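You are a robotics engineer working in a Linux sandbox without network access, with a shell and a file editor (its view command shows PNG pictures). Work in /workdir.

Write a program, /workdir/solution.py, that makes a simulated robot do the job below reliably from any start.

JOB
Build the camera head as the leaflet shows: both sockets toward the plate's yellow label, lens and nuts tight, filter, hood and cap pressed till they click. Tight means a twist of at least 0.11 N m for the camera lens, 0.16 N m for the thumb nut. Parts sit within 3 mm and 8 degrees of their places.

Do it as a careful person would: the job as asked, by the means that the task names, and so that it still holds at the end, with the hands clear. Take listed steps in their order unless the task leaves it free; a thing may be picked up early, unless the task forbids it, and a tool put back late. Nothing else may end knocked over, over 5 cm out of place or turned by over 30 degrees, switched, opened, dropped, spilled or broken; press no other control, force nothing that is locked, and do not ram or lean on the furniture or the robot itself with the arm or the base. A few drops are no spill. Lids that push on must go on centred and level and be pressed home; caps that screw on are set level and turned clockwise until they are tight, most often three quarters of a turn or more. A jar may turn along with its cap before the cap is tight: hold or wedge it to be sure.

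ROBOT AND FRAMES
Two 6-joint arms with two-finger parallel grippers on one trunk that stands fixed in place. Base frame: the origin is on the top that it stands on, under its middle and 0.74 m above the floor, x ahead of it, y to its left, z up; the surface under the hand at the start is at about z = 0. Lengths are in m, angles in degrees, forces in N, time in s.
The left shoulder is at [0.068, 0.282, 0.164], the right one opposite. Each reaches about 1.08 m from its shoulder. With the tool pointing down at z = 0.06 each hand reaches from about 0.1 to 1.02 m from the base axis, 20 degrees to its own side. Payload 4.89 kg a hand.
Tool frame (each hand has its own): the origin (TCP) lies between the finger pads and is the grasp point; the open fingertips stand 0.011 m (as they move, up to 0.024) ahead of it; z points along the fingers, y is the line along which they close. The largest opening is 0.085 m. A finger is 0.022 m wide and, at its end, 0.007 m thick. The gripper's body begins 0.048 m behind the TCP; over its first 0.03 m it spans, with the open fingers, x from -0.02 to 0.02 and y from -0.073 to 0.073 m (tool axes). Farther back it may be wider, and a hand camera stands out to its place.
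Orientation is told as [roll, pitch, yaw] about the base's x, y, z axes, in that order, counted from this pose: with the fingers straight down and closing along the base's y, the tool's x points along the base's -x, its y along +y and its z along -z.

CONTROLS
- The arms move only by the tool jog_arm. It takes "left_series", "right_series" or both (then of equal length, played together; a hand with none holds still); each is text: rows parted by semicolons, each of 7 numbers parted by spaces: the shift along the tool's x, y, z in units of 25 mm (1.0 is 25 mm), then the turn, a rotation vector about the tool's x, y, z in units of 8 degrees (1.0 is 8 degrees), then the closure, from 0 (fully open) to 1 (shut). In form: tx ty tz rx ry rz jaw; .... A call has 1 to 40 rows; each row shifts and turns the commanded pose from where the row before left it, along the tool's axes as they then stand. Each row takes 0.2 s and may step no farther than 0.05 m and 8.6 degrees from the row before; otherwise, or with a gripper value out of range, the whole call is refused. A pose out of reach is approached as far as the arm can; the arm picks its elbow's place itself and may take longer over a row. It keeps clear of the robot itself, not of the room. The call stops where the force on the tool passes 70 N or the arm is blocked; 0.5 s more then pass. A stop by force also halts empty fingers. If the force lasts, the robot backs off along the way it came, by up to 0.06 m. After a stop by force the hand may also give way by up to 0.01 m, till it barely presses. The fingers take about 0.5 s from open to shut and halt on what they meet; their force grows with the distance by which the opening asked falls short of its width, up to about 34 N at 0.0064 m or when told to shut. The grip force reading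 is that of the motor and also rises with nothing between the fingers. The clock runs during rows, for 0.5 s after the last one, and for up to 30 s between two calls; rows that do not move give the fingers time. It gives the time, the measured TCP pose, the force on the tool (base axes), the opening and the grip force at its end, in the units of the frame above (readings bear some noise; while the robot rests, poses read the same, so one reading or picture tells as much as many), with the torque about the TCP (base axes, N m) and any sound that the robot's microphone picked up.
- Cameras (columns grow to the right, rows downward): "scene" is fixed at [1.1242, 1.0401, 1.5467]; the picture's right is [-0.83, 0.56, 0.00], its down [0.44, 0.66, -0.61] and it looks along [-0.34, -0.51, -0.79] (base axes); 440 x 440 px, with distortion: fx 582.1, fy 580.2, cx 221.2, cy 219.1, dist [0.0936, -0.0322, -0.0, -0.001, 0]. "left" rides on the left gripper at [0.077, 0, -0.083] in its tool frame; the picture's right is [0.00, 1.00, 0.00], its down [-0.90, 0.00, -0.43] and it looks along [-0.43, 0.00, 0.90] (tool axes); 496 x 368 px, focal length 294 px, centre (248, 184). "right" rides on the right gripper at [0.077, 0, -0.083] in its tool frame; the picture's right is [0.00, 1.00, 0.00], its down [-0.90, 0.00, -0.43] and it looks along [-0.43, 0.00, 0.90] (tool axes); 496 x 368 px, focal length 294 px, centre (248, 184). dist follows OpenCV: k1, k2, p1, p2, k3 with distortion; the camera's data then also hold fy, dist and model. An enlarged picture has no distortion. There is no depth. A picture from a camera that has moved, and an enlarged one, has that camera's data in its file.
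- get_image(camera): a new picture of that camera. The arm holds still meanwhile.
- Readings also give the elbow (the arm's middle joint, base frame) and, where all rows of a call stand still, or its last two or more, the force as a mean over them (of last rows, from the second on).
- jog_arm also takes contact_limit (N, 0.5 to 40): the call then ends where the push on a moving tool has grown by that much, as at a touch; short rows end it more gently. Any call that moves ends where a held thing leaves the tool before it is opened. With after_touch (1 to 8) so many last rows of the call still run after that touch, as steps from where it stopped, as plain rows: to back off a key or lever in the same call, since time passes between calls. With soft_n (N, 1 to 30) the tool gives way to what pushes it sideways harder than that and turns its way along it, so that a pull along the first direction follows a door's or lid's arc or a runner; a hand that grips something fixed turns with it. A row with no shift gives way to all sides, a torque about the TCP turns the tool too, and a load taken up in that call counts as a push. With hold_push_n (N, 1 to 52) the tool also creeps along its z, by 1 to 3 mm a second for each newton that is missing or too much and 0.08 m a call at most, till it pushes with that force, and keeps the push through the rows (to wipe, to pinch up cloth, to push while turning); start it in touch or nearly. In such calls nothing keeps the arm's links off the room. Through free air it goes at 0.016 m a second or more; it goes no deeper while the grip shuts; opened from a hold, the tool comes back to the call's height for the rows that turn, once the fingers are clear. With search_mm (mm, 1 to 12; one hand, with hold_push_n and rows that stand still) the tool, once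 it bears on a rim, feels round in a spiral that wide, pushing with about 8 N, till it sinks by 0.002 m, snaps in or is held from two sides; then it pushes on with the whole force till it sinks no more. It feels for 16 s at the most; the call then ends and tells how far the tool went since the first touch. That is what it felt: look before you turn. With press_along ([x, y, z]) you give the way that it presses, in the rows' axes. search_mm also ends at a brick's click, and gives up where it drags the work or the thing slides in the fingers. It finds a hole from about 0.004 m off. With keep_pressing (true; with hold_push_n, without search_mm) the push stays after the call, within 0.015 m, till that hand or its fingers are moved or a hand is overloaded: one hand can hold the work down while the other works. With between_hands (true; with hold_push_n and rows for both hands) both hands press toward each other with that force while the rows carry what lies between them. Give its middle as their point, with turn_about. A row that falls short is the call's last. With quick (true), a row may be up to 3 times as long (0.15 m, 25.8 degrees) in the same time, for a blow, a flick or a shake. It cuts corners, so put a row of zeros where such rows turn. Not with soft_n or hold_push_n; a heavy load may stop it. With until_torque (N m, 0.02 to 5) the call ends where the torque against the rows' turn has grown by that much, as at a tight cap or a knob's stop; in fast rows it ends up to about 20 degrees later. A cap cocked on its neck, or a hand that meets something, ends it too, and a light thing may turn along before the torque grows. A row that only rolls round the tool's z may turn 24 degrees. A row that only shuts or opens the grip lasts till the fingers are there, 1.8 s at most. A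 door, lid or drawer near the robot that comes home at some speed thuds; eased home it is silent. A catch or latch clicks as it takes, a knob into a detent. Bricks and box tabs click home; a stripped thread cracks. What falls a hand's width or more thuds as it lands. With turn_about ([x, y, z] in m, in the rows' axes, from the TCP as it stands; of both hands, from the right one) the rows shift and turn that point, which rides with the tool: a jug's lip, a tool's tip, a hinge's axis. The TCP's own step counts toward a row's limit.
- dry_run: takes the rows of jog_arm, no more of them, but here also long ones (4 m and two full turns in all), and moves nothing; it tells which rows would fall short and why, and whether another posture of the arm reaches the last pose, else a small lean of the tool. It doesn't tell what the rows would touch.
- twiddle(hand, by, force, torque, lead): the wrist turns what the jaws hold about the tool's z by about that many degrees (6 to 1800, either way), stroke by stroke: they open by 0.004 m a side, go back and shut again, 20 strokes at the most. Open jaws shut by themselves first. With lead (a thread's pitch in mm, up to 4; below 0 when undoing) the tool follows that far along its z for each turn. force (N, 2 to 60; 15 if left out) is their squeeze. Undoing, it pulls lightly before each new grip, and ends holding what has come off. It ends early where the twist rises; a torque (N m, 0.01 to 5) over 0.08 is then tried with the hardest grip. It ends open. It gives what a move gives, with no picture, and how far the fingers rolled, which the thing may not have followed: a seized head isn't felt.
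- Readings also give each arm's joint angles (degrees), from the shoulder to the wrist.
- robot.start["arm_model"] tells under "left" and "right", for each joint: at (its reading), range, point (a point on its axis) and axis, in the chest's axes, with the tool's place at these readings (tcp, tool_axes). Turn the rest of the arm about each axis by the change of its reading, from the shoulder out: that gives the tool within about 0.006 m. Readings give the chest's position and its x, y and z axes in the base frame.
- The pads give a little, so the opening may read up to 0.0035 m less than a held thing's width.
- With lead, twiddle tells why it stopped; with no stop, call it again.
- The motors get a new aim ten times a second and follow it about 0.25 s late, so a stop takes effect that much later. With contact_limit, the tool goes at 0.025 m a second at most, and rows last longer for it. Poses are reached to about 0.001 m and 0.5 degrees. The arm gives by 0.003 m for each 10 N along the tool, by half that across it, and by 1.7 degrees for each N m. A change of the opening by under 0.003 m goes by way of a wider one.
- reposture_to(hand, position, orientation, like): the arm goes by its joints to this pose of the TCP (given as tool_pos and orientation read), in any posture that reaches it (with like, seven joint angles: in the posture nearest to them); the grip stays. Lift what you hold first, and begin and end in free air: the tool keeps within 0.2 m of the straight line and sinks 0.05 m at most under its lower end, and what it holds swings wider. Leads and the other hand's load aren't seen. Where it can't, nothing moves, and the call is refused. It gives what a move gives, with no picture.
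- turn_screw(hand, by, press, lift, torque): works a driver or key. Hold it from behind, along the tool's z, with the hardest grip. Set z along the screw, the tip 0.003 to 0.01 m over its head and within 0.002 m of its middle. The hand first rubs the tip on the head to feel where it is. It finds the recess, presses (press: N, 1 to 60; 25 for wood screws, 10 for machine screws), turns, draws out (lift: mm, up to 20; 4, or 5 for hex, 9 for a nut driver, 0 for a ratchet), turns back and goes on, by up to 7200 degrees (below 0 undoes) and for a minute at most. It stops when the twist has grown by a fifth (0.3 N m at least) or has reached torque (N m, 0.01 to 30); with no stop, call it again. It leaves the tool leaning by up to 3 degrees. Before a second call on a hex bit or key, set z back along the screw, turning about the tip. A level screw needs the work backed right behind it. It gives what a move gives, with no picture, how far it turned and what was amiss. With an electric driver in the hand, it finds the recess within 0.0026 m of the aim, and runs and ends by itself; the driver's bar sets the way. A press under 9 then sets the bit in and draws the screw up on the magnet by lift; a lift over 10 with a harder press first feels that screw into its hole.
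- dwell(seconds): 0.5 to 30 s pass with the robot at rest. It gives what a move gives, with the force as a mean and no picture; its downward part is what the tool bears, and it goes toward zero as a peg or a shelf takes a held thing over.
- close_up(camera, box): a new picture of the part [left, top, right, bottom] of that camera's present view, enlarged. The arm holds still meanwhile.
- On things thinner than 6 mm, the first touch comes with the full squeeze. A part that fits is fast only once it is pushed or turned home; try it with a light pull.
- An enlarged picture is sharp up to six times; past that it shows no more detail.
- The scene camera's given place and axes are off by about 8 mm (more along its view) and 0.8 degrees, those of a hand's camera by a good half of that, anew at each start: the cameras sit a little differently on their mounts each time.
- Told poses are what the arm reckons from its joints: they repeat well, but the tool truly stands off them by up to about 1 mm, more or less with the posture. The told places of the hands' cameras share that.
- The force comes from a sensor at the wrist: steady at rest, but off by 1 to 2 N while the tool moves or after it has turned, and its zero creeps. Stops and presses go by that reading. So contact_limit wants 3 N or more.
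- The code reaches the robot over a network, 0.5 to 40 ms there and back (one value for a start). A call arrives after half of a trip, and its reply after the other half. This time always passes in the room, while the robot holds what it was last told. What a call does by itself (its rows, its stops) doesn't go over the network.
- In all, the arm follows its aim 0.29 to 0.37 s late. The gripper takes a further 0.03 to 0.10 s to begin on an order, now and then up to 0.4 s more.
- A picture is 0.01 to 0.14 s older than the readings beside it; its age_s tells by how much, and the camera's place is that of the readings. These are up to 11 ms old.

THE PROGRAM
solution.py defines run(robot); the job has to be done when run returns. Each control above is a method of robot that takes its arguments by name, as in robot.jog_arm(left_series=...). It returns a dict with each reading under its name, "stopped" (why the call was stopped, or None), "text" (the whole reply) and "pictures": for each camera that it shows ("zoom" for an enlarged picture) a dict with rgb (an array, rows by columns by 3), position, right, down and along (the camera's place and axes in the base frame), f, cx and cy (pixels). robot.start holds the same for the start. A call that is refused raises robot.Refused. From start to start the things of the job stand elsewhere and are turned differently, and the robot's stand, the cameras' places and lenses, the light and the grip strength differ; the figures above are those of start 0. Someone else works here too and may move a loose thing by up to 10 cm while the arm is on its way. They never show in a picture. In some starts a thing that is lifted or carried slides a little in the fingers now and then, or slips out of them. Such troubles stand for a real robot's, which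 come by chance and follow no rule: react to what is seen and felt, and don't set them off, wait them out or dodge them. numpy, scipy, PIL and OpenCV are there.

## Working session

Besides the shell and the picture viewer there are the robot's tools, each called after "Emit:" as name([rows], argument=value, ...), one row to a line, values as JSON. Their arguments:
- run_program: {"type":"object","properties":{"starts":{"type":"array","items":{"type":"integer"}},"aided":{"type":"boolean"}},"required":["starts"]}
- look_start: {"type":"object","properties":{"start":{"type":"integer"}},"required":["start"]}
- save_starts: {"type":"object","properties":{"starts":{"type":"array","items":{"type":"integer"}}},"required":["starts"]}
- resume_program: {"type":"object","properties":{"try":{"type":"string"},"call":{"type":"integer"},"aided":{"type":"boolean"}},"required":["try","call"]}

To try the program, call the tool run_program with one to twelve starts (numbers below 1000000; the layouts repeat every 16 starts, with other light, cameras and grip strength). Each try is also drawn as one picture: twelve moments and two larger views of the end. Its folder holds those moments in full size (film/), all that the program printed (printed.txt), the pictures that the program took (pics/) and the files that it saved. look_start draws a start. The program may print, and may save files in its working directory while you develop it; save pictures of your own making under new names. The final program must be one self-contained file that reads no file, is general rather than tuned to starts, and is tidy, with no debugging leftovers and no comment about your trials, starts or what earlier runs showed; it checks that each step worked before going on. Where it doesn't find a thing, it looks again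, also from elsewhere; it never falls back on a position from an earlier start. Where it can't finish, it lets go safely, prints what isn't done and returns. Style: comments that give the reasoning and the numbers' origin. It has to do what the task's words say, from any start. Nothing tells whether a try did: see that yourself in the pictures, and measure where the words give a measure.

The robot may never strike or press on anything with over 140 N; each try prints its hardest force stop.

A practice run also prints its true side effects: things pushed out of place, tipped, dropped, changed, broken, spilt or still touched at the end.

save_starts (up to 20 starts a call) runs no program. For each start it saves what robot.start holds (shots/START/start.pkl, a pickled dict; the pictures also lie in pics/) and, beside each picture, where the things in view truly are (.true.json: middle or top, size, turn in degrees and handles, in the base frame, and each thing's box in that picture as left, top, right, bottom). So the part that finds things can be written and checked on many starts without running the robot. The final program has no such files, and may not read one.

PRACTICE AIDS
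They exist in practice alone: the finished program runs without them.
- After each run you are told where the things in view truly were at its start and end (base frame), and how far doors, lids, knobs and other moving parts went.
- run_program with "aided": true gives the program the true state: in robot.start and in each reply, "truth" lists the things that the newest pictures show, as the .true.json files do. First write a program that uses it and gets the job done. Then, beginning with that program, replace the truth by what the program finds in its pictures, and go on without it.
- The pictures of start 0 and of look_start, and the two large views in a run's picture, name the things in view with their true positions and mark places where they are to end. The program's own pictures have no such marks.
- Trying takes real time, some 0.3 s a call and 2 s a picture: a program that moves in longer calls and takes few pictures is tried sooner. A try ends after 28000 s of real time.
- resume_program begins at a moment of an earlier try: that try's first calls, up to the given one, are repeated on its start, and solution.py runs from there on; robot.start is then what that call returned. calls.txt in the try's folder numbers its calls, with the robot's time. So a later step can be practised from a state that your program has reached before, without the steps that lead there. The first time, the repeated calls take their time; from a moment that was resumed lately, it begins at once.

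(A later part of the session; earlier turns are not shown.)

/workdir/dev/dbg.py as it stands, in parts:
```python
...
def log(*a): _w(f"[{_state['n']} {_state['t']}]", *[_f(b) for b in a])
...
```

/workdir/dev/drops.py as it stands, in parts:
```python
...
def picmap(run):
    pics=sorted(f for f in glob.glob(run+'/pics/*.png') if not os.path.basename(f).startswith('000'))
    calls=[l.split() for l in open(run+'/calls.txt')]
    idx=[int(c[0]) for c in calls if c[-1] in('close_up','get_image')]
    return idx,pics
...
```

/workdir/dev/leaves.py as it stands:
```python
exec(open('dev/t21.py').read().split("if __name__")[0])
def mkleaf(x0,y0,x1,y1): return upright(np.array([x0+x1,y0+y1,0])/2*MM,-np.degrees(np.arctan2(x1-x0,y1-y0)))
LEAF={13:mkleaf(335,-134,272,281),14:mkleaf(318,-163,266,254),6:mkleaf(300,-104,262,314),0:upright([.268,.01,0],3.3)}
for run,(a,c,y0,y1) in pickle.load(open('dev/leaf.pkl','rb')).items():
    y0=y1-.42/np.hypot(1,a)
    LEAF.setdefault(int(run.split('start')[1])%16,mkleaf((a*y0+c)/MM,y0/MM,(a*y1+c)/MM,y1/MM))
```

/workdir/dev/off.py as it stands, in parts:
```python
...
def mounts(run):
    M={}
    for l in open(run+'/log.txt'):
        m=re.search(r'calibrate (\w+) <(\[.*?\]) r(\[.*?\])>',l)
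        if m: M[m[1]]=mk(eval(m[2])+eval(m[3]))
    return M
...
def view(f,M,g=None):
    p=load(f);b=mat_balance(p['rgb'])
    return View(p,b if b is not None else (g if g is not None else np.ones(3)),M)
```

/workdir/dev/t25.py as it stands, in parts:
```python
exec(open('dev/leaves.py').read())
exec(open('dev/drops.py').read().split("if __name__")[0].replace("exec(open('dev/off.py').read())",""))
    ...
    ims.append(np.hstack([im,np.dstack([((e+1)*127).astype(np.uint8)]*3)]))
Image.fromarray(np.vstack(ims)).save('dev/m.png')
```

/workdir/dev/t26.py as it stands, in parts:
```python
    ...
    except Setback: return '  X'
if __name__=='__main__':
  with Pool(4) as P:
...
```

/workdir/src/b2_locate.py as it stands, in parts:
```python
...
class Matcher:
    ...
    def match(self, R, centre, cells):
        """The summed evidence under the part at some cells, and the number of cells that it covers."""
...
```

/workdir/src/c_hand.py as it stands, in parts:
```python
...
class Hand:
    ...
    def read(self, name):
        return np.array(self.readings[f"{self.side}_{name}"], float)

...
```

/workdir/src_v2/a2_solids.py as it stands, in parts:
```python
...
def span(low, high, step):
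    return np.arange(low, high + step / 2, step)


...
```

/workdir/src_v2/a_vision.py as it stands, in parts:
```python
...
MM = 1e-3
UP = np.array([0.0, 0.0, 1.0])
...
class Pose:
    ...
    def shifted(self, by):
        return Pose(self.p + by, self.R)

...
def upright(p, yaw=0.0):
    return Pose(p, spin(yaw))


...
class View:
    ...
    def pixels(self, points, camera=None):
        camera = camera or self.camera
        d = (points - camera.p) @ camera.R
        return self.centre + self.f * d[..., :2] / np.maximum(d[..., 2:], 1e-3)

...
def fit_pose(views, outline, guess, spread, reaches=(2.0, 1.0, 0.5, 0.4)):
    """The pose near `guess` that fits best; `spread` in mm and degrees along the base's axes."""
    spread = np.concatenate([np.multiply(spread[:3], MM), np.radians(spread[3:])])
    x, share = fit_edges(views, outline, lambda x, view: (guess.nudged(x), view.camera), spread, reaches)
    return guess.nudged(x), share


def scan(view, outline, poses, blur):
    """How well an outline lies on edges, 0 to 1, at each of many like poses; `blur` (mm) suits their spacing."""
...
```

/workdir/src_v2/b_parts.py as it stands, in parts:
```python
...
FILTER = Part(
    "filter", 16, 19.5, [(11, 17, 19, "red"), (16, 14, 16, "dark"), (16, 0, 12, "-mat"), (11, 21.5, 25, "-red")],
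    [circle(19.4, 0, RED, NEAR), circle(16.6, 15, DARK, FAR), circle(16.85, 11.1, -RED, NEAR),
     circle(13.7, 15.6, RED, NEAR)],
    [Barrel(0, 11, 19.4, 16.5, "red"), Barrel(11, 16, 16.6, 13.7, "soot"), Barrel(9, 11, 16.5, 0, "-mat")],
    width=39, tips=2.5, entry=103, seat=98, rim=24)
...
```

Emit:
run_program(starts=[413,414,405,411])

```text
start 413: the program ran to its end; ended at 1426 s after 512 calls; force stops 0; side effects: none; picture: runs/030_start413/film.png
truly, at the start (base frame, m): head plate middle [0.446, 0.104, 0.065], turned 83.0 degrees; inspection camera middle [0.602, 0.018, 0.024], turned 134.0 degrees; line laser middle [0.658, 0.142, 0.023], turned 94.0 degrees; line laser middle [0.597, 0.235, 0.023], turned 111.0 degrees; spacer tube middle [0.4, -0.225, 0.05], turned 90.0 degrees; spacer tube middle [0.4, -0.17, 0.05], turned 90.0 degrees; spacer tube middle [0.4, -0.115, 0.05], turned 90.0 degrees; ring light middle [0.461, 0.3, 0.009], turned 90.0 degrees; diffuser ring middle [0.383, 0.449, 0.005], turned 87.0 degrees; camera lens middle [0.456, -0.069, 0.023], turned 122.0 degrees; lens filter middle [0.497, -0.209, 0.008], turned 128.0 degrees; lens hood middle [0.605, -0.178, 0.016], turned 115.0 degrees; lens cap middle [0.561, -0.084, 0.006], turned 72.0 degrees; thumb nut middle [0.576, 0.286, 0.007], turned 118.0 degrees; thumb nut middle [0.649, 0.394, 0.007], turned 83.0 degrees; thumb nut middle [0.497, 0.541, 0.007], turned 80.0 degrees
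truly, at the end (base frame, m): head plate middle [0.445, 0.104, 0.065], turned 83.0 degrees; inspection camera middle [0.452, 0.103, 0.038], turned 83.0 degrees; line laser middle [0.421, 0.162, 0.037], turned 116.0 degrees; line laser middle [0.407, 0.054, 0.037], turned 63.0 degrees; spacer tube middle [0.382, 0.112, 0.055], turned 173.0 degrees; spacer tube middle [0.469, 0.046, 0.055], turned 108.0 degrees; spacer tube middle [0.483, 0.154, 0.055], turned 107.0 degrees; ring light middle [0.445, 0.104, 0.106], turned 83.0 degrees; diffuser ring middle [0.45, 0.112, 0.119], turned -37.0 degrees; camera lens middle [0.445, 0.104, 0.081], turned 158.0 degrees; lens filter middle [0.445, 0.104, 0.106], turned 159.0 degrees; lens hood middle [0.445, 0.104, 0.126], turned 137.0 degrees; lens cap middle [0.445, 0.104, 0.141], turned 115.0 degrees; thumb nut middle [0.483, 0.154, 0.131], turned 61.0 degrees; thumb nut middle [0.469, 0.046, 0.131], turned 131.0 degrees; thumb nut middle [0.382, 0.112, 0.131], turned -149.0 degrees
Step 2: the lens did not come between the fingers.
Step 9: the ring light slipped out of the fingers.
Step 10: the diffuser slipped out of the fingers.
Step 14: the hood slipped out of the fingers.
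The camera head is built.

start 414: the program ran to its end; ended at 1204 s after 416 calls; force stops 0; side effects: none; picture: runs/030_start414/film.png
truly, at the start (base frame, m): head plate middle [0.512, 0.097, 0.065], turned 81.0 degrees; inspection camera middle [0.484, -0.042, 0.024], turned 99.0 degrees; line laser middle [0.57, 0.227, 0.023], turned 114.0 degrees; line laser middle [0.516, 0.238, 0.023], turned 60.0 degrees; spacer tube middle [0.4, -0.225, 0.05], turned 90.0 degrees; spacer tube middle [0.4, -0.17, 0.05], turned 90.0 degrees; spacer tube middle [0.4, -0.115, 0.05], turned 90.0 degrees; ring light middle [0.413, 0.318, 0.009], turned 91.0 degrees; diffuser ring middle [0.41, 0.508, 0.005], turned 108.0 degrees; camera lens middle [0.493, -0.128, 0.023], turned 101.0 degrees; lens filter middle [0.477, -0.227, 0.008], turned 91.0 degrees; lens hood middle [0.632, -0.233, 0.016], turned 115.0 degrees; lens cap middle [0.604, -0.127, 0.006], turned 71.0 degrees; thumb nut middle [0.539, 0.4, 0.007], turned 60.0 degrees; thumb nut middle [0.65, 0.322, 0.007], turned 93.0 degrees; thumb nut middle [0.587, 0.35, 0.007], turned 91.0 degrees
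truly, at the end (base frame, m): head plate middle [0.511, 0.097, 0.065], turned 77.0 degrees; inspection camera middle [0.517, 0.095, 0.038], turned 77.0 degrees; line laser middle [0.467, 0.05, 0.037], turned 71.0 degrees; line laser middle [0.493, 0.157, 0.037], turned 77.0 degrees; spacer tube middle [0.45, 0.111, 0.055], turned 167.0 degrees; spacer tube middle [0.529, 0.036, 0.055], turned 107.0 degrees; spacer tube middle [0.554, 0.142, 0.055], turned 101.0 degrees; ring light middle [0.511, 0.096, 0.106], turned 76.0 degrees; diffuser ring middle [0.501, 0.098, 0.119], turned 76.0 degrees; camera lens middle [0.511, 0.096, 0.081], turned -132.0 degrees; lens filter middle [0.511, 0.096, 0.106], turned 122.0 degrees; lens hood middle [0.511, 0.096, 0.126], turned 146.0 degrees; lens cap middle [0.511, 0.096, 0.14], turned 118.0 degrees; thumb nut middle [0.45, 0.111, 0.131], turned -22.0 degrees; thumb nut middle [0.529, 0.036, 0.131], turned 18.0 degrees; thumb nut middle [0.554, 0.142, 0.131], turned 25.0 degrees
Step 1: the camera is not where it was.
The camera head is built.

start 405: the program ran to its end; ended at 1523 s after 512 calls; force stops 0; side effects: none; picture: runs/030_start405/film.png
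truly, at the start (base frame, m): head plate middle [0.49, 0.08, 0.065], turned 103.0 degrees; inspection camera middle [0.498, -0.097, 0.024], turned 101.0 degrees; line laser middle [0.618, 0.172, 0.023], turned 84.0 degrees; line laser middle [0.619, 0.209, 0.023], turned 123.0 degrees; spacer tube middle [0.4, -0.225, 0.05], turned 90.0 degrees; spacer tube middle [0.4, -0.17, 0.05], turned 90.0 degrees; spacer tube middle [0.4, -0.115, 0.05], turned 90.0 degrees; ring light middle [0.422, 0.266, 0.009], turned 95.0 degrees; diffuser ring middle [0.356, 0.488, 0.005], turned 56.0 degrees; camera lens middle [0.49, -0.161, 0.023], turned 83.0 degrees; lens filter middle [0.495, -0.233, 0.008], turned 57.0 degrees; lens hood middle [0.63, -0.187, 0.016], turned 93.0 degrees; lens cap middle [0.633, -0.034, 0.006], turned 80.0 degrees; thumb nut middle [0.598, 0.316, 0.007], turned 59.0 degrees; thumb nut middle [0.523, 0.463, 0.007], turned 100.0 degrees; thumb nut middle [0.648, 0.396, 0.007], turned 77.0 degrees
truly, at the end (base frame, m): head plate middle [0.491, 0.08, 0.065], turned 97.0 degrees; inspection camera middle [0.499, 0.081, 0.038], turned 97.0 degrees; line laser middle [0.467, 0.022, 0.037], turned 41.0 degrees; line laser middle [0.453, 0.13, 0.037], turned 139.0 degrees; spacer tube middle [0.529, 0.03, 0.055], turned 148.0 degrees; spacer tube middle [0.429, 0.072, 0.055], turned 157.0 degrees; spacer tube middle [0.515, 0.138, 0.055], turned 107.0 degrees; ring light middle [0.492, 0.08, 0.106], turned 97.0 degrees; diffuser ring middle [0.495, 0.089, 0.119], turned -23.0 degrees; camera lens middle [0.492, 0.08, 0.081], turned 110.0 degrees; lens filter middle [0.492, 0.08, 0.106], turned 88.0 degrees; lens hood middle [0.492, 0.08, 0.126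], turned 120.0 degrees; lens cap middle [0.492, 0.08, 0.14], turned 67.0 degrees; thumb nut middle [0.516, 0.138, 0.131], turned 123.0 degrees; thumb nut middle [0.529, 0.03, 0.131], turned -12.0 degrees; thumb nut middle [0.429, 0.072, 0.131], turned -26.0 degrees
Step 1: the camera slipped out of the fingers.
Step 1: the camera slipped out of the fingers.
Step 2: the lens is not where it was.
Step 8: the spacer slipped out of the fingers.
Step 11: the nut slipped out of the fingers.
The camera head is built.

start 411: the program ran to its end; ended at 1269 s after 518 calls; force stops 0; side effects: none; picture: runs/030_start411/film.png
truly, at the start (base frame, m): head plate middle [0.481, 0.109, 0.065], turned 65.0 degrees; inspection camera middle [0.478, -0.081, 0.024], turned 109.0 degrees; line laser middle [0.586, 0.244, 0.023], turned 97.0 degrees; line laser middle [0.652, 0.245, 0.023], turned 93.0 degrees; spacer tube middle [0.4, -0.225, 0.05], turned 90.0 degrees; spacer tube middle [0.4, -0.17, 0.05], turned 90.0 degrees; spacer tube middle [0.4, -0.115, 0.05], turned 90.0 degrees; ring light middle [0.416, 0.309, 0.009], turned 95.0 degrees; diffuser ring middle [0.483, 0.48, 0.005], turned 93.0 degrees; camera lens middle [0.508, -0.151, 0.023], turned 86.0 degrees; lens filter middle [0.488, -0.213, 0.008], turned 124.0 degrees; lens hood middle [0.637, -0.231, 0.016], turned 84.0 degrees; lens cap middle [0.594, -0.143, 0.006], turned 73.0 degrees; thumb nut middle [0.554, 0.292, 0.007], turned 109.0 degrees; thumb nut middle [0.615, 0.294, 0.007], turned 109.0 degrees; thumb nut middle [0.648, 0.416, 0.007], turned 107.0 degrees
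truly, at the end (base frame, m): head plate middle [0.479, 0.109, 0.065], turned 52.0 degrees; inspection camera middle [0.485, 0.105, 0.038], turned 53.0 degrees; line laser middle [0.421, 0.085, 0.037], turned -131.0 degrees; line laser middle [0.488, 0.172, 0.037], turned -64.0 degrees; spacer tube middle [0.537, 0.133, 0.055], turned 117.0 degrees; spacer tube middle [0.43, 0.148, 0.055], turned 162.0 degrees; spacer tube middle [0.47, 0.047, 0.055], turned 102.0 degrees; ring light middle [0.48, 0.108, 0.106], turned 52.0 degrees; diffuser ring middle [0.471, 0.115, 0.119], turned 52.0 degrees; camera lens middle [0.479, 0.109, 0.081], turned -128.0 degrees; lens filter middle [0.48, 0.109, 0.108], turned 152.0 degrees; lens hood middle [0.48, 0.109, 0.127], turned 121.0 degrees; lens cap middle [0.48, 0.109, 0.141], turned 124.0 degrees; thumb nut middle [0.429, 0.148, 0.131], turned 74.0 degrees; thumb nut middle [0.537, 0.133, 0.131], turned 75.0 degrees; thumb nut middle [0.47, 0.047, 0.131], turned 44.0 degrees
Step 4: the laser does not go onto its seat.
Step 4: the laser does not go onto its seat.
The camera head is built.
```

```bash
cd /workdir && grep -nE "^\[" runs/030_start411/log.txt | grep -vE "spot|locate" | sed -n '5,75p' | cut -c1-200
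```

```text
22:[29 62.9] calibrate left <[-2.9, -1.1, 2.8] r[-0.4, 0.1, -0.3]> <[480.5, 110.4, 0.1] r[0.0, 0.0, -25.3]> 0.94
25:[32 71.1] leaflet <[298.0, -44.9, 0.0] r[-0.0, 0.0, -15.4]> 0.75
53:[62 98.5] plate <[481.3, 109.8, -0.0] r[0.0, -0.0, -25.4]> 0.87
54:[62 98.5] fetch camera <[471.3, -82.3, -0.0] r[-0.0, 0.0, 18.7]> yaw 18.71 merit -3.55 clear 19.38
56:[64 101.4] sight <[470.9, -81.8, 0.1] r[-0.0, -0.0, 18.5]> 0.90
60:[68 106.9] gripped <[470.3, -81.5, 0.1] r[-0.0, -0.0, 18.4]> 0.73
61:[68 106.9] insert camera <[481.3, 109.8, 14.0] r[0.0, 0.0, -25.4]> yaw -25.36 merit -3.88 clear 7.02
63:[70 110.4] watch <[480.9, 111.2, 0.0] r[-0.0, -0.0, -25.2]> 0.47
65:[72 112.2] hold camera same 0.73 [0.24, -0.12, 0.39, -0.03, -0.07, -0.02] moved 0.75 [0.02, -0.1, 0.57, -0.07, -0.26, -0.01]
68:[74 115.9] lower 13.91
70:[75 116.7] lowered 13.81
74:[79 123.8] plate <[481.5, 110.1, -0.0] r[0.0, -0.0, -25.5]> 0.87
75:[80 123.8] sitting camera [-0.09, -0.15, -1.38] 0.76 0.68
76:[80 123.8] fetch lens <[508.7, -150.1, -0.0] r[-0.0, 0.0, 0.0]> yaw 50.00 merit -0.02 clear 30.59
78:[82 127.0] sight <[508.0, -150.4, -0.1] r[0.0, -0.0, -0.0]> 0.83
82:[86 131.5] gripped <[508.4, -150.5, -0.1] r[0.0, -0.0, -0.0]> 0.91
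83:[86 131.5] insert lens <[481.5, 110.1, 58.0] r[0.0, 0.0, 149.5]> yaw -160.71 merit -2.30 clear 1.43
85:[88 137.4] watch <[480.9, 111.3, 0.0] r[-0.0, -0.0, -25.2]> 0.69
87:[90 138.9] hold lens same 0.70 [-0.09, 0.07, 0.27, 0.05, 0.15, -0.0] moved 0.70 [-0.15, 0.07, 0.38, 0.13, 0.26, -0.0]
90:[92 142.2] lower 61.19
91:[93 142.2] hold lens same 0.74 [-0.04, -0.01, 0.07, -0.03, 0.15, 0.0] moved 0.74 [-0.06, -0.0, 0.12, -0.06, 0.25, 0.0]
100:[102 253.2] plate <[480.7, 109.4, 0.0] r[0.0, -0.0, -26.4]> 0.53
101:[103 253.2] sitting lens [-0.27, -0.07, -0.34] 0.00 0.74
102:[103 253.2] fetch filter <[488.3, -212.7, -0.0] r[-0.0, -0.0, 0.0]> yaw 40.00 merit -1.53 clear 19.63
104:[105 257.3] sight <[487.2, -212.6, -0.1] r[-0.0, 0.0, 0.0]> 0.93
108:[109 262.2] gripped <[487.1, -211.8, -0.1] r[-0.0, 0.0, 0.0]> 0.97
109:[109 262.2] insert filter <[480.7, 109.4, 98.0] r[0.0, 0.0, 28.6]> yaw 68.45 merit -0.02 clear 11.63
111:[111 266.7] watch <[479.9, 111.0, 0.0] r[0.0, -0.0, -27.5]> 0.41
113:[113 267.8] hold filter same 0.76 [0.27, 0.09, -0.16, 0.01, -0.01, -0.0] moved 0.76 [0.44, 0.09, -0.38, 0.02, 0.16, -0.0]
116:[115 271.5] lower 98.46
117:[115 271.5] pressed 98.46 heard: snap
121:[119 276.3] plate <[480.8, 109.8, 0.0] r[0.0, -0.0, -27.4]> 0.54
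122:[120 276.3] sitting filter [-0.44, -0.18, 0.43] -0.00 0.81
125:[123 285.5] plate <[480.1, 109.7, 0.0] r[-0.0, 0.0, -28.8]> 0.57
126:[123 285.5] fetch laser <[651.4, 246.8, 0.0] r[0.0, 0.0, -0.0]> yaw -100.00 merit -0.01 clear 24.64
128:[125 288.4] sight <[651.8, 246.0, 0.0] r[0.0, -0.0, 0.0]> 0.82
132:[129 292.7] gripped <[652.3, 245.9, 0.0] r[0.0, 0.0, -0.0]> 0.77
133:[129 292.7] insert laser <[478.8, 172.7, 14.0] r[0.0, 0.0, 11.2]> yaw -88.79 merit -1.77 clear 8.78
135:[131 296.4] watch <[481.6, 110.9, 0.0] r[0.0, -0.0, -30.8]> 0.38
137:[133 298.3] hold laser same 0.72 [0.01, 0.04, -0.07, 0.09, 0.15, 0.0] moved 0.73 [0.28, 0.02, -0.39, 0.26, 0.15, 0.0]
140:[135 301.4] lower 32.22
141:[136 301.4] hold laser same 0.72 [0.06, 0.01, -0.07, -0.03, 0.06, -0.0] moved 0.71 [-0.02, 0.01, 0.04, -0.02, 0.14, -0.0]
143:[138 302.6] hold laser same 0.73 [0.02, -0.01, -0.02, 0.03, 0.0, -0.0] moved 0.74 [0.2, -0.04, -0.24, 0.2, -0.04, -0.0]
146:[140 305.4] lower 32.30
147:[141 305.4] hold laser same 0.77 [0.03, 0.01, -0.03, -0.07, -0.0, -0.0] moved 0.77 [0.29, -0.0, -0.36, -0.07, -0.15, -0.0]
149:[143 306.6] hold laser same 0.68 [0.01, -0.0, 0.01, 0.02, 0.04, 0.0] moved 0.69 [0.13, -0.02, -0.14, 0.09, -0.03, -0.0]
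152:[145 309.3] lower 32.32
153:[146 309.3] hold laser same 0.70 [-0.01, -0.0, -0.0, -0.06, 0.08, 0.0] moved 0.72 [0.47, -0.09, -0.63, 0.42, -0.2, 0.0]
155:[148 310.6] hold laser same 0.70 [-0.03, -0.01, 0.04, 0.06, -0.02, -0.0] moved 0.71 [-0.54, 0.03, 0.67, 0.1, 0.29, -0.0]
158:[150 313.3] lower 32.14
159:[151 313.3] hold laser same 0.73 [0.01, 0.02, -0.01, -0.07, -0.04, -0.0] moved 0.74 [0.27, -0.0, -0.34, -0.03, -0.2, -0.0]
161:[153 314.5] hold laser same 0.74 [-0.01, -0.0, 0.03, 0.03, 0.03, 0.0] moved 0.73 [0.06, -0.01, -0.06, 0.09, 0.01, -0.0]
164:[155 317.2] lower 32.14
165:[156 317.2] hold laser same 0.68 [0.03, -0.02, -0.06, -0.0, 0.04, -0.0] moved 0.70 [0.68, -0.13, -0.89, 0.52, -0.35, 0.0]
167:[158 318.4] hold laser same 0.68 [-0.01, -0.01, 0.01, 0.07, -0.03, -0.0] moved 0.69 [0.16, -0.04, -0.21, 0.23, -0.1, 0.0]
170:[160 321.2] lower 32.40
171:[161 321.2] hold laser same 0.75 [0.02, 0.02, -0.03, -0.11, -0.05, 0.0] moved 0.76 [0.31, -0.0, -0.4, -0.1, -0.24, -0.0]
173:[163 322.4] hold laser same 0.71 [0.02, -0.03, -0.02, 0.05, 0.02, -0.0] moved 0.71 [0.08, -0.04, -0.1, 0.12, -0.0, -0.0]
176:[165 325.2] lower 32.34
177:[166 325.2] hold laser same 0.72 [-0.01, 0.04, 0.02, -0.08, 0.01, 0.0] moved 0.71 [-0.6, 0.08, 0.76, -0.11, 0.36, -0.0]
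179:[168 326.4] hold laser same 0.70 [0.0, -0.03, 0.01, 0.06, 0.07, -0.0] moved 0.68 [-0.11, -0.03, 0.16, 0.12, 0.18, -0.0]
182:[170 329.1] lower 32.30
183:[171 329.1] hold laser same 0.74 [-0.04, 0.01, 0.03, -0.01, -0.03, 0.0] moved 0.73 [-0.19, 0.02, 0.23, 0.02, 0.07, -0.0]
185:[172 330.3] SETBACK the laser does not go onto its seat
192:[179 354.5] leaflet <[298.2, -44.6, 0.0] r[-0.0, 0.0, -15.3]> 0.75
199:[188 373.6] examine laser [404.0, 653.3, 15.0] <[404.4, 651.8, 0.0] r[0.0, 0.1, -5.0]> 0.78
202:[191 390.0] plate <[479.9, 109.9, 0.1] r[-0.0, 0.0, -31.2]> 0.61
203:[191 390.0] fetch laser <[404.4, 651.8, 0.0] r[0.0, 0.0, -5.0]> yaw -45.05 merit -0.01 clear 108.92
205:[193 395.5] sight <[404.5, 652.3, 0.0] r[0.0, 0.0, -5.0]> 0.82
209:[197 400.1] gripped <[405.3, 652.6, 0.0] r[0.0, 0.0, -5.0]> 0.62
210:[197 400.1] insert laser <[481.3, 172.9, 14.0] r[0.0, 0.0, -51.2]> yaw -91.15 merit -1.67 clear 8.94
```

```bash
cd /workdir && ls runs/030_start411; cat runs/030_start411/printed.txt | tail -5; n=$(grep -n "fetch lens" runs/030_start411/log.txt | head -1 | cut -d: -f1);  m=$(grep -n "fetch laser" runs/030_start411/log.txt | head -1 | cut -d: -f1); sed -n "$n,${m}p" runs/030_start411/log.txt | grep -E "^ " | cut -c1-260
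```

```text
calls.txt
film
film.png
log.txt
pics
printed.txt
solution.py
Step 4: the laser does not go onto its seat.
Step 4: the laser does not go onto its seat.
The camera head is built.
    (81 127.0) r jog p=[509.0, -150.5, 111.3] o=[-0.2, 0.1, 50.3] F=[-1.2, -1.4, 2.8] w=44.0  
    (83 128.1) r jog p=[508.1, -151.2, 80.1] o=[-0.2, 0.1, 49.8] F=[-0.4, -2.1, 3.1] w=44.0  
    (84 130.3) r jog{'contact_limit': 5.0} p=[508.4, -150.9, 51.2] o=[-0.2, 0.1, 49.8] F=[-0.3, 0.3, -0.2] w=44.0  
    (85 131.5) r jog p=[508.4, -150.9, 51.4] o=[-0.2, 0.1, 49.8] F=[-0.2, 0.0, 0.5] w=35.2  
    (87 137.4) r jog p=[481.2, 110.4, 202.7] o=[-0.1, 0.1, -160.7] F=[0.2, -1.6, 1.3] w=35.2  
    (89 138.9) r jog p=[482.1, 109.7, 131.3] o=[-0.1, 0.1, -160.8] F=[-1.2, -1.5, 2.0] w=35.2  
    (91 140.5) r jog p=[481.6, 110.9, 118.4] o=[-0.1, 0.1, -160.8] F=[-0.5, -1.5, 2.3] w=35.2  
    (92 142.2) r jog{'contact_limit': 5.0} p=[481.7, 110.5, 112.9] o=[-0.1, 0.1, -160.8] F=[1.1, -0.3, 0.4] w=35.2 stopped in row 6 (right hand): the force on the tool changed by as much as was asked; the commanded pose now l 
    (94 151.0) r jog p=[481.0, 110.4, 112.3] o=[0.0, -0.1, -106.7] F=[2.0, 5.2, -9.0] w=35.2  
    (95 152.0) r jog p=[481.2, 110.3, 112.3] o=[0.0, 0.0, -122.0] F=[1.2, 5.1, -9.8] w=35.2  
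    (96 153.1) r jog p=[481.2, 110.3, 112.2] o=[0.0, 0.0, -122.0] F=[1.0, 5.0, -9.9] w=44.0  
    (97 153.9) r jog{'contact_limit': 10.0} p=[481.2, 110.3, 112.2] o=[0.0, 0.0, -122.0] F=[-0.1, -0.1, 0.1] w=44.0  
    (98 215.5) r twi{'hand': 'right', 'by': 1200, 'force': 20, 'torque': 0.1463, 'lead': 1.0} p=[482.0, 109.9, 110.9] o=[-0.2, -0.8, -112.2] F=[0.7, -0.5, 0.7] w=52.0 fingers rolled: 890.0 T=[0.06, 0.1, 0.0]
    (99 249.4) r twi{'hand': 'right', 'by': 1200, 'force': 20, 'torque': 0.1463, 'lead': 1.0} p=[482.2, 110.2, 110.9] o=[-0.3, 0.3, 17.1] F=[0.0, -2.5, 5.2] w=52.0 fingers rolled: 210.0 | stopped: the twist at the wrist rose to the torque asked for T=[0.22, -0
    (100 251.0) r jog p=[481.7, 109.7, 199.8] o=[-0.3, 0.2, 17.1] F=[-0.6, -2.7, 5.9] w=52.0  
    (101 253.2) r jog p=[535.8, 84.6, 220.2] o=[-0.1, 0.1, 64.7] F=[-0.2, -4.4, 7.5] w=85.2  
    (104 257.3) r jog p=[488.6, -213.1, 84.2] o=[0.2, 0.1, 39.8] F=[-1.0, -3.2, 6.2] w=47.2  
    (106 258.4) r jog p=[487.4, -212.2, 50.0] o=[0.2, 0.1, 39.8] F=[-1.1, -3.7, 6.1] w=47.2  
    (107 260.4) r jog{'contact_limit': 5.0} p=[487.3, -212.3, 24.7] o=[0.2, 0.0, 39.8] F=[1.2, 0.2, 0.4] w=47.2  
    (108 262.2) r jog p=[487.2, -212.3, 25.0] o=[0.1, 0.0, 39.8] F=[0.8, -0.4, 0.6] w=38.8  
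    (110 266.7) r jog p=[480.0, 109.1, 176.5] o=[0.3, -0.1, 68.5] F=[-0.2, -0.2, 1.2] w=38.8  
    (112 267.8) r jog p=[480.7, 109.1, 147.1] o=[0.3, -0.2, 68.4] F=[0.3, -0.5, 1.7] w=38.8  
    (114 269.4) r jog p=[481.0, 109.3, 132.8] o=[-0.1, 0.2, 68.4] F=[0.4, 0.2, 1.5] w=38.8  
    (115 271.5) r jog{'contact_limit': 5.0} p=[480.7, 109.5, 123.4] o=[-0.1, 0.1, 68.4] F=[-1.5, -1.3, 4.3] w=38.8 heard: snap 
    (116 273.3) r jog p=[480.6, 109.5, 123.4] o=[-0.2, 0.1, 68.4] F=[-0.2, -0.6, 0.0] w=47.6  
    (117 274.7) r jog p=[480.4, 109.1, 200.4] o=[-0.2, 0.1, 68.4] F=[-0.1, -0.2, -0.4] w=47.6  
    (118 276.3) r jog p=[533.9, 82.6, 219.9] o=[-0.1, 0.0, 63.6] F=[-0.1, -0.1, -0.2] w=85.2  
    (121 281.2) r jog p=[299.4, -250.5, 600.0] o=[-0.1, -0.3, 55.1] F=[0.2, 0.6, -0.9] w=85.2  
    (122 285.5) l jog p=[533.6, 82.1, 219.2] o=[0.0, 0.0, -117.1] F=[0.9, 2.6, 2.3] w=85.2  
```

```bash
cd /workdir && for r in 030_start411 030_start405 030_start414 030_start413 029_start400 029_start406; do echo $r; grep -E "^\[[0-9 .]+\] (plate|watch|sitting)" runs/$r/log.txt | python3 -c "
import sys,re
o=[]
for l in sys.stdin:
    m=re.match(r'\[(\d+) (\S+)\] (plate|watch) <\[(\S+), (\S+), .*?r\[.*, (\S+)\]> (\S+)',l)
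    if m: o.append(f'{float(m[2]):.0f}{m[3][0]}:{m[6]}')
    else: o.append('|'+l.split()[3][:4])
print(' '.join(o))
"; done; grep -E "sitting|pressed|press " runs/030_start411/log.txt | cut -c1-120
```

```text
030_start411
98p:-25.4 110w:-25.2 124p:-25.5 |came 137w:-25.2 253p:-26.4 |lens 267w:-27.5 276p:-27.4 |filt 286p:-28.8 296w:-30.8 390p:-31.2 406w:-37.7 498p:-37.6 513w:-37.6 526p:-37.6 |lase 540w:-37.7 568p:-37.6 |lase 577p:-37.8 590w:-37.6 606p:-37.8 |spac 618w:-37.1 634p:-37.7 |spac 645w:-37.6 661p:-37.8 |spac 670p:-37.6 682w:-37.7 696p:-37.8 |ring 709w:-37.6 721p:-37.7 |diff 737w:-37.7 885p:-37.3 |nut 901w:-37.3 1047p:-37.5 |nut 1064w:-37.6 1210p:-37.8 |nut 1219p:-37.9 1233w:-37.6 1241p:-37.8 |hood 1254w:-38.4 1264p:-37.9 |cap
030_start405
92p:12.5 302w:12.5 316p:12.6 |came 368w:12.5 489p:7.0 |lens 504w:6.9 513p:7.0 |filt 523p:7.0 534w:7.2 547p:7.0 |lase 558w:7.1 571p:7.0 |lase 581p:7.0 593w:7.0 609p:7.0 |spac 622w:7.0 639p:7.0 |spac 663p:7.0 |spac 752w:7.0 769p:7.0 |spac 779p:7.0 790w:7.2 804p:7.0 |ring 820w:7.3 833p:7.0 |diff 974w:8.1 1126p:7.2 |nut 1141w:8.2 1292p:6.9 |nut 1307w:7.0 1457p:7.4 |nut 1466p:7.2 1480w:7.1 1489p:7.1 |hood 1501w:7.2 1518p:7.1 |cap
030_start414
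101p:-9.4 163w:-9.3 177p:-9.4 |came 190w:-9.2 309p:-13.4 |lens 323w:-13.2 333p:-13.3 |filt 342p:-13.1 353w:-13.0 366p:-13.2 |lase 377w:-13.0 389p:-13.1 |lase 399p:-13.3 411w:-13.2 428p:-13.3 |spac 441w:-13.2 458p:-13.3 |spac 471w:-13.2 487p:-13.4 |spac 496p:-13.1 508w:-13.1 523p:-13.2 |ring 631w:-12.9 643p:-13.2 |diff 658w:-13.0 808p:-12.8 |nut 823w:-12.6 973p:-13.0 |nut 988w:-12.8 1137p:-13.3 |nut 1147p:-13.5 1161w:-14.0 1169p:-13.4 |hood 1181w:-11.7 1198p:-13.5 |cap
030_start413
87p:-7.3 99w:-7.4 113p:-7.3 |came 171w:-7.4 291p:-7.4 |lens 304w:-7.5 313p:-7.3 |filt 322p:-7.4 334w:-7.1 346p:-7.5 |lase 358w:-7.2 371p:-7.4 |lase 380p:-7.4 392w:-7.4 408p:-7.4 |spac 421w:-7.5 437p:-7.4 |spac 449w:-7.5 465p:-7.4 |spac 474p:-7.4 537w:-7.1 552p:-7.4 |ring 650w:-7.1 663p:-7.4 |diff 678w:-7.1 825p:-6.7 |nut 936w:-6.5 1083p:-6.9 |nut 1180w:-6.8 1327p:-7.5 |nut 1336p:-7.5 1389w:-6.9 1400p:-7.3 |hood 1411w:-8.6 1421p:-7.4 |cap
029_start400
87p:0.9 99w:0.8 112p:0.9 |came 124w:0.8 242p:-0.8 |lens 256w:-1.0 264p:-0.9 |filt 274p:-1.0 284w:-0.6 296p:-0.9 |lase 307w:-0.7 320p:-1.0 |lase 330p:-0.9 342w:-1.0 358p:-0.9 |spac 371w:-1.1 387p:-0.9 |spac 400w:-1.0 415p:-0.9 |spac 425p:-1.0 436w:-0.5 449p:-1.0 |ring 561w:-0.5 573p:-1.0 |diff 588w:-0.8 731p:-0.8 |nut 746w:-0.4 892p:-1.4 |nut 906w:-1.0 1052p:-1.6 |nut 1061p:-1.5 1074w:-2.1 1082p:-1.5 |hood 1094w:-1.5 1108p:-1.4 |cap
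029_start406
112p:-18.0 124w:-18.1 138p:-18.0 |came 152w:-18.1 271p:-18.2 |lens 285w:-18.4 293p:-18.2 |filt 303p:-18.3 314w:-18.0 326p:-18.3 |lase 341w:-17.9 357p:-18.4 |lase 367p:-18.2 379w:-18.4 396p:-18.2 |spac 409w:-18.3 426p:-18.2 |spac 438w:-18.3 455p:-18.2 |spac 464p:-18.3 476w:-17.9 490p:-18.4 |ring 646w:-17.8 663p:-18.4 |diff 679w:-18.1 828p:-18.1 |nut 931w:-17.6 1080p:-18.3 |nut 1180w:-17.9 1329p:-18.9 |nut 1339p:-18.7 1352w:-19.7 1361p:-18.8 |hood 1373w:-19.5 1390p:-18.8 |cap
[80 123.8] sitting camera [-0.09, -0.15, -1.38] 0.76 0.68
[103 253.2] sitting lens [-0.27, -0.07, -0.34] 0.00 0.74
[115 271.5] pressed 98.46 heard: snap
[120 276.3] sitting filter [-0.44, -0.18, 0.43] -0.00 0.81
[277 526.2] sitting laser [0.1, 0.15, 0.19] 0.00 0.52
[310 568.2] sitting laser [0.17, -0.34, -0.09] 0.00 0.58
[332 605.7] sitting spacer [-0.35, 0.23, -0.42] -0.00 0.88
[351 634.5] sitting spacer [-0.01, 0.14, -0.66] -0.00 0.85
[370 661.4] sitting spacer [-0.11, -0.37, 0.49] -0.00 0.87
[392 696.0] sitting ring light [0.27, -0.56, 0.2] 0.29 0.81
[410 721.4] sitting diffuser [0.24, -0.76, -0.15] -0.06 0.77
[433 885.4] sitting nut [0.16, -0.1, -0.16] -0.00 0.99
[456 1047.3] sitting nut [-0.03, -0.3, -0.03] -0.00 1.00
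[479 1209.9] sitting nut [0.21, -0.29, -0.14] 0.00 0.96
[494 1237.0] pressed 109.17 heard: snap
[499 1241.3] sitting hood [-0.04, 0.01, -0.48] -0.00 0.72
[512 1259.9] pressed 134.12 heard: pop, snap
[517 1263.9] sitting cap [0.09, -0.15, 0.83] 0.00 0.86
```

View /workdir/runs/030_start411/film.png

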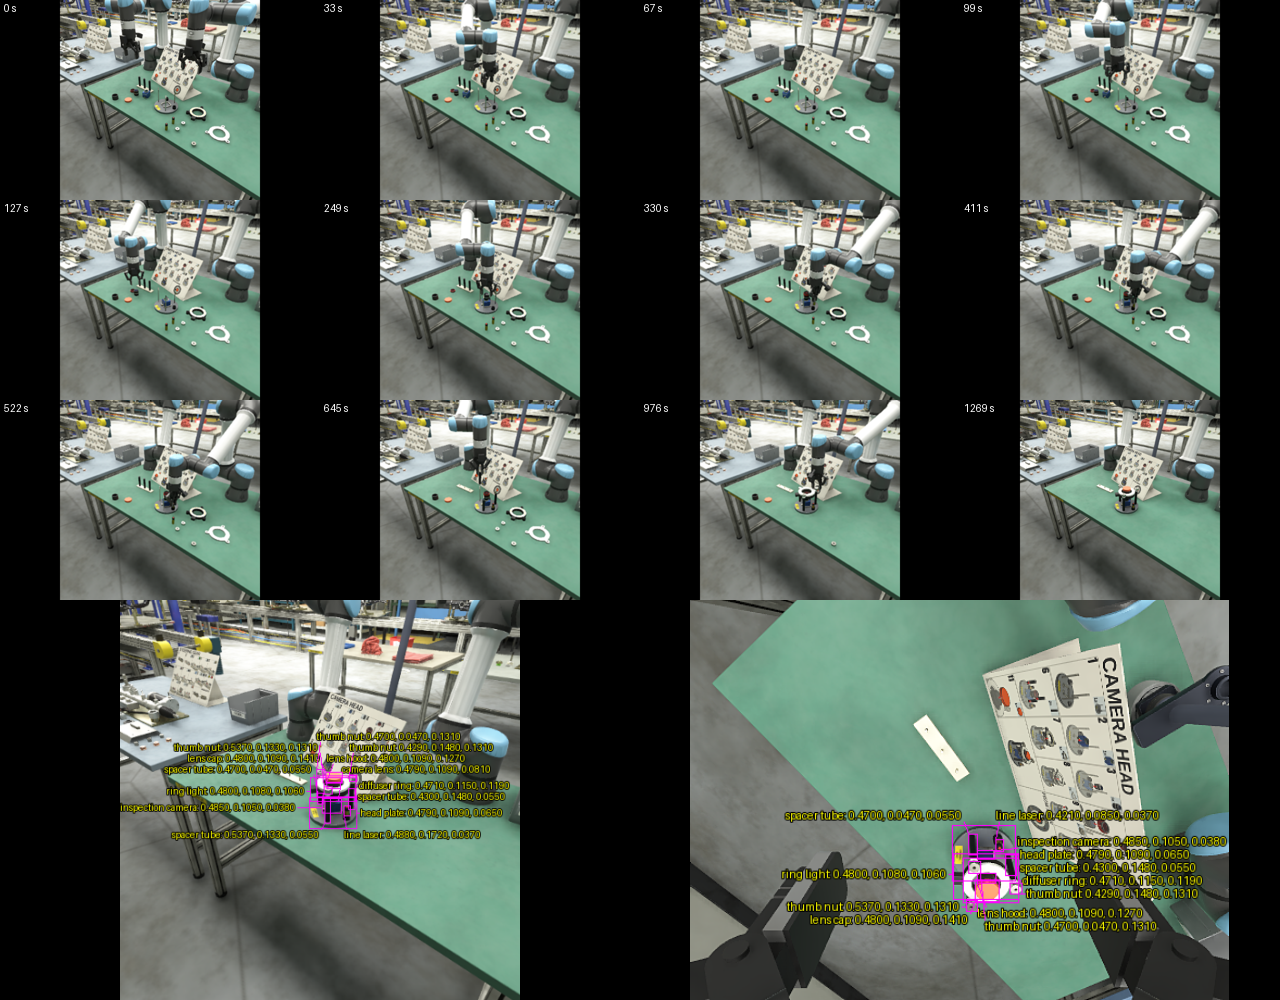

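```bash
cd /workdir && export OMP_NUM_THREADS=1 OPENBLAS_NUM_THREADS=1 && head -5 runs/030_start411/calls.txt; ls runs/030_start411/pics | head -12; ls runs/030_start411/pics | grep -c png; grep -cE "close_up|get_image" runs/030_start411/calls.txt; wc -l runs/030_start411/calls.txt; grep -h "pressed" runs/0{22,29,30}*/log.txt | awk '{print $4,$5,$6,$7}' | sort -n | awk '{printf "%s | ",$0}'; grep -h "sitting filter" runs/0{22,29,30}*/log.txt | awk '{printf "%s ",$7}'
```

```text
1 3.4 s jog_arm
2 8.7 s jog_arm
3 8.7 s get_image
4 13.0 s jog_arm
5 17.4 s jog_arm
000_left.json
000_left.png
000_right.json
000_right.png
000_scene.json
000_scene.png
004_right.json
004_right.png
008_left.json
008_left.png
012_right.json
012_right.png
195
192
518 runs/030_start411/calls.txt
98.08 heard: snap  | 98.15 heard: snap  | 98.16 heard: snap  | 98.35 heard: snap  | 98.40 heard: snap  | 98.43 heard: snap  | 98.46 heard: snap  | 99.58 heard: snap  | 109.12 heard: snap  | 109.14 heard: snap  | 109.17 heard: snap  | 109.30 heard: snap  | 109.41 heard: snap  | 109.43 heard: snap  | 133.84    | 134.12 heard: pop, snap | 134.26    | 134.27    | 134.42    | 134.60    | 0.63] 0.61] 7.32] 0.53] 0.63] 0.39] 0.43] 0.44] 0.34] 
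```

```bash
cd /workdir && export OMP_NUM_THREADS=1 OPENBLAS_NUM_THREADS=1 && grep -E "sitting (filter|hood|cap)|press" runs/0{29,30}*/log.txt | cut -c6-120 | grep -v 411; cat > dev/t27.py <<'E'
exec(open('dev/leaves.py').read())
from PIL import Image
def picsof(run):
    pics=sorted(f for f in glob.glob(run+'/pics/*.png') if not os.path.basename(f).startswith('000'))
    pics.sort(key=lambda f:int(os.path.basename(f).split('_')[0]))
    idx=[int(c[0]) for c in (l.split() for l in open(run+'/calls.txt')) if c[-1] in('close_up','get_image')]
    return dict(zip(idx,pics))
if __name__=='__main__':
  ims=[]
  for run in ('runs/030_start411','runs/030_start414'):
    P=picsof(run);M=mounts(run);side=None;k=0
    for l in open(run+'/log.txt'):
        m=re.match(r' +\(\d+ \S+\) (\w)',l)
        if m: side={'l':'left','r':'right'}[m[1]]
        m=re.match(r'\[(\d+) (\S+)\] plate <(\[.*?\]) r(\[.*?\])>',l)
        if m and 270<float(m[2])<700:
            v=view(P[int(m[1])],M[side]);pl=mk(eval(m[3])+eval(m[4]));seat=pl@upright(UP*.098)
            poses=[seat.shifted(z*MM*UP) for z in span(-3,8,.5)];g=poses[scan(v,FILTER.outline,poses,.5).argmax()]
            po,sh=fit_pose([v],FILTER.outline,g,(1,1,2,3,3,.01),(1,.5,.4))
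            print(run[-3:],m[2],side,((po.p-seat.p)/MM).round(1),round(po.tilt,1),round(sh,2))
            u,w=v.pixels(po.p).astype(int)
            if k<5 and sh>.3: ims.append(cv2.resize(np.clip(v.image,0,255).astype(np.uint8)[max(0,w-110):w+110,max(0,u-110):u+110],(250,250)));k+=1
  while len(ims)<10: ims.append(ims[-1]*0)
  Image.fromarray(np.vstack([np.hstack(ims[:5]),np.hstack(ims[5:])])).save('dev/m.png')
E
python3 dev/t27.py
```

```text
029_start400/log.txt:[110 260.5] pressed 98.43 heard: snap
029_start400/log.txt:[115 264.4] sitting filter [-0.17, 0.07, 0.63] 0.00 0.91
029_start400/log.txt:[369 1078.7] pressed 109.41 heard: snap
029_start400/log.txt:[374 1082.5] sitting hood [-0.16, 0.03, 0.01] 0.00 0.66
029_start400/log.txt:[387 1099.2] pressed 134.42 
029_start400/log.txt:[392 1105.7] press 12 [0.14, 0.68, 0.97] heard: snap
029_start400/log.txt:[396 1108.5] sitting cap [-0.05, 0.17, -0.06] -0.00 0.89
029_start406/log.txt:[120 289.0] pressed 99.58 heard: snap
029_start406/log.txt:[125 293.2] sitting filter [0.08, 0.6, 0.61] 0.00 0.87
029_start406/log.txt:[460 1357.3] pressed 109.43 heard: snap
029_start406/log.txt:[465 1361.3] sitting hood [0.04, 0.21, -0.36] 0.00 0.68
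029_start406/log.txt:[478 1379.1] pressed 134.27 
029_start406/log.txt:[483 1386.5] press 12 [0.41, -0.34, -0.3] 
029_start406/log.txt:[484 1387.5] press 25 [0.51, -0.04, -1.4] heard: snap
029_start406/log.txt:[488 1390.5] sitting cap [0.2, 0.34, -0.28] 0.00 0.87
029_start413/log.txt:[111 267.1] sitting filter [-0.0, 0.08, 7.32] -0.00 0.10
029_start413/log.txt:[133 316.0] pressed 98.15 heard: snap
029_start413/log.txt:[138 320.9] sitting filter [0.18, 0.32, 0.53] -0.00 0.85
029_start414/log.txt:[111 265.8] pressed 98.35 heard: snap
029_start414/log.txt:[116 270.4] sitting filter [0.31, 0.26, 0.63] -0.00 0.92
030_start405/log.txt:[177 508.8] pressed 98.08 heard: snap
030_start405/log.txt:[182 513.1] sitting filter [-0.35, 0.21, 0.39] 0.00 0.89
030_start405/log.txt:[483 1484.8] pressed 109.12 heard: snap
030_start405/log.txt:[488 1488.9] sitting hood [-0.1, 0.02, -1.35] 0.00 0.59
030_start405/log.txt:[501 1506.8] pressed 134.26 
030_start405/log.txt:[506 1514.2] press 12 [-0.08, -0.12, -0.77] 
030_start405/log.txt:[507 1515.3] press 25 [-0.28, -0.12, -1.47] heard: snap
030_start405/log.txt:[511 1518.3] sitting cap [-0.03, 0.06, -0.63] 0.00 0.88
030_start413/log.txt:[131 309.0] pressed 98.40 heard: snap
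030_start413/log.txt:[136 313.1] sitting filter [0.31, 0.1, 0.44] -0.00 0.86
030_start413/log.txt:[488 1393.0] pressed 109.30 heard: snap
030_start413/log.txt:[493 1399.5] sitting hood [0.2, 0.2, 0.01] 0.00 0.72
030_start413/log.txt:[506 1417.1] pressed 134.60 
030_start413/log.txt:[511 1421.2] sitting cap [0.54, 0.39, 1.26] 0.00 0.87
030_start414/log.txt:[129 328.4] pressed 98.16 heard: snap
030_start414/log.txt:[134 332.6] sitting filter [0.46, 0.39, 0.34] -0.00 0.88
030_start414/log.txt:[387 1165.0] pressed 109.14 heard: snap
030_start414/log.txt:[392 1169.0] sitting hood [0.2, 0.14, -0.15] -0.00 0.74
030_start414/log.txt:[405 1187.3] pressed 133.84 
030_start414/log.txt:[410 1194.5] press 12 [0.96, -0.09, -0.08] 
030_start414/log.txt:[415 1198.5] sitting cap [0.2, 0.11, -0.26] -0.00 0.87
411 276.3 right [-0.3 -0.   0.2] 0.8 0.74
411 285.5 left [0.2 0.  0.4] 0.5 0.79
411 390.0 left [0.2 0.  0.3] 0.5 0.82
411 497.7 left [ 0.2 -0.   0.4] 0.5 0.78
411 526.2 left [ 0.1 -0.1  0.2] 0.5 0.83
411 568.2 left [ 0.1 -0.2  0.1] 0.6 0.84
411 577.4 right [-0.2  0.1 -0.3] 1.0 0.67
411 605.7 right [-0.3  0.1 -0.1] 1.0 0.64
411 634.5 right [-0.2 -0.  -0. ] 1.3 0.67
411 661.4 right [-0.2  0.1 -0. ] 1.1 0.65
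411 670.5 left [-0.  -0.1  0.2] 0.6 0.9
411 696.0 left [ 0.  -0.2  0.4] 0.5 0.86
414 309.1 right [0.2 0.  4.1] 1.5 0.14
414 332.6 right [0.4 0.4 0. ] 0.5 0.87
414 342.2 left [-0.1  0.1  0.2] 0.6 0.8
414 365.6 left [-0.2  0.2  0.2] 0.7 0.81
414 389.3 left [-0.2  0.2  0. ] 0.6 0.87
414 399.1 right [0.5 0.4 0.2] 0.6 0.88
414 427.6 right [ 0.4  0.3 -0. ] 0.6 0.87
414 457.9 right [0.3 0.3 0.1] 0.7 0.87
414 486.7 right [0.4 0.3 0.3] 0.5 0.89
414 496.4 left [-0.1  0.2  0.1] 0.7 0.85
414 522.6 left [-0.1  0.2  0.7] 0.5 0.82
414 642.9 left [-0.   0.1  0.7] 0.4 0.82
```

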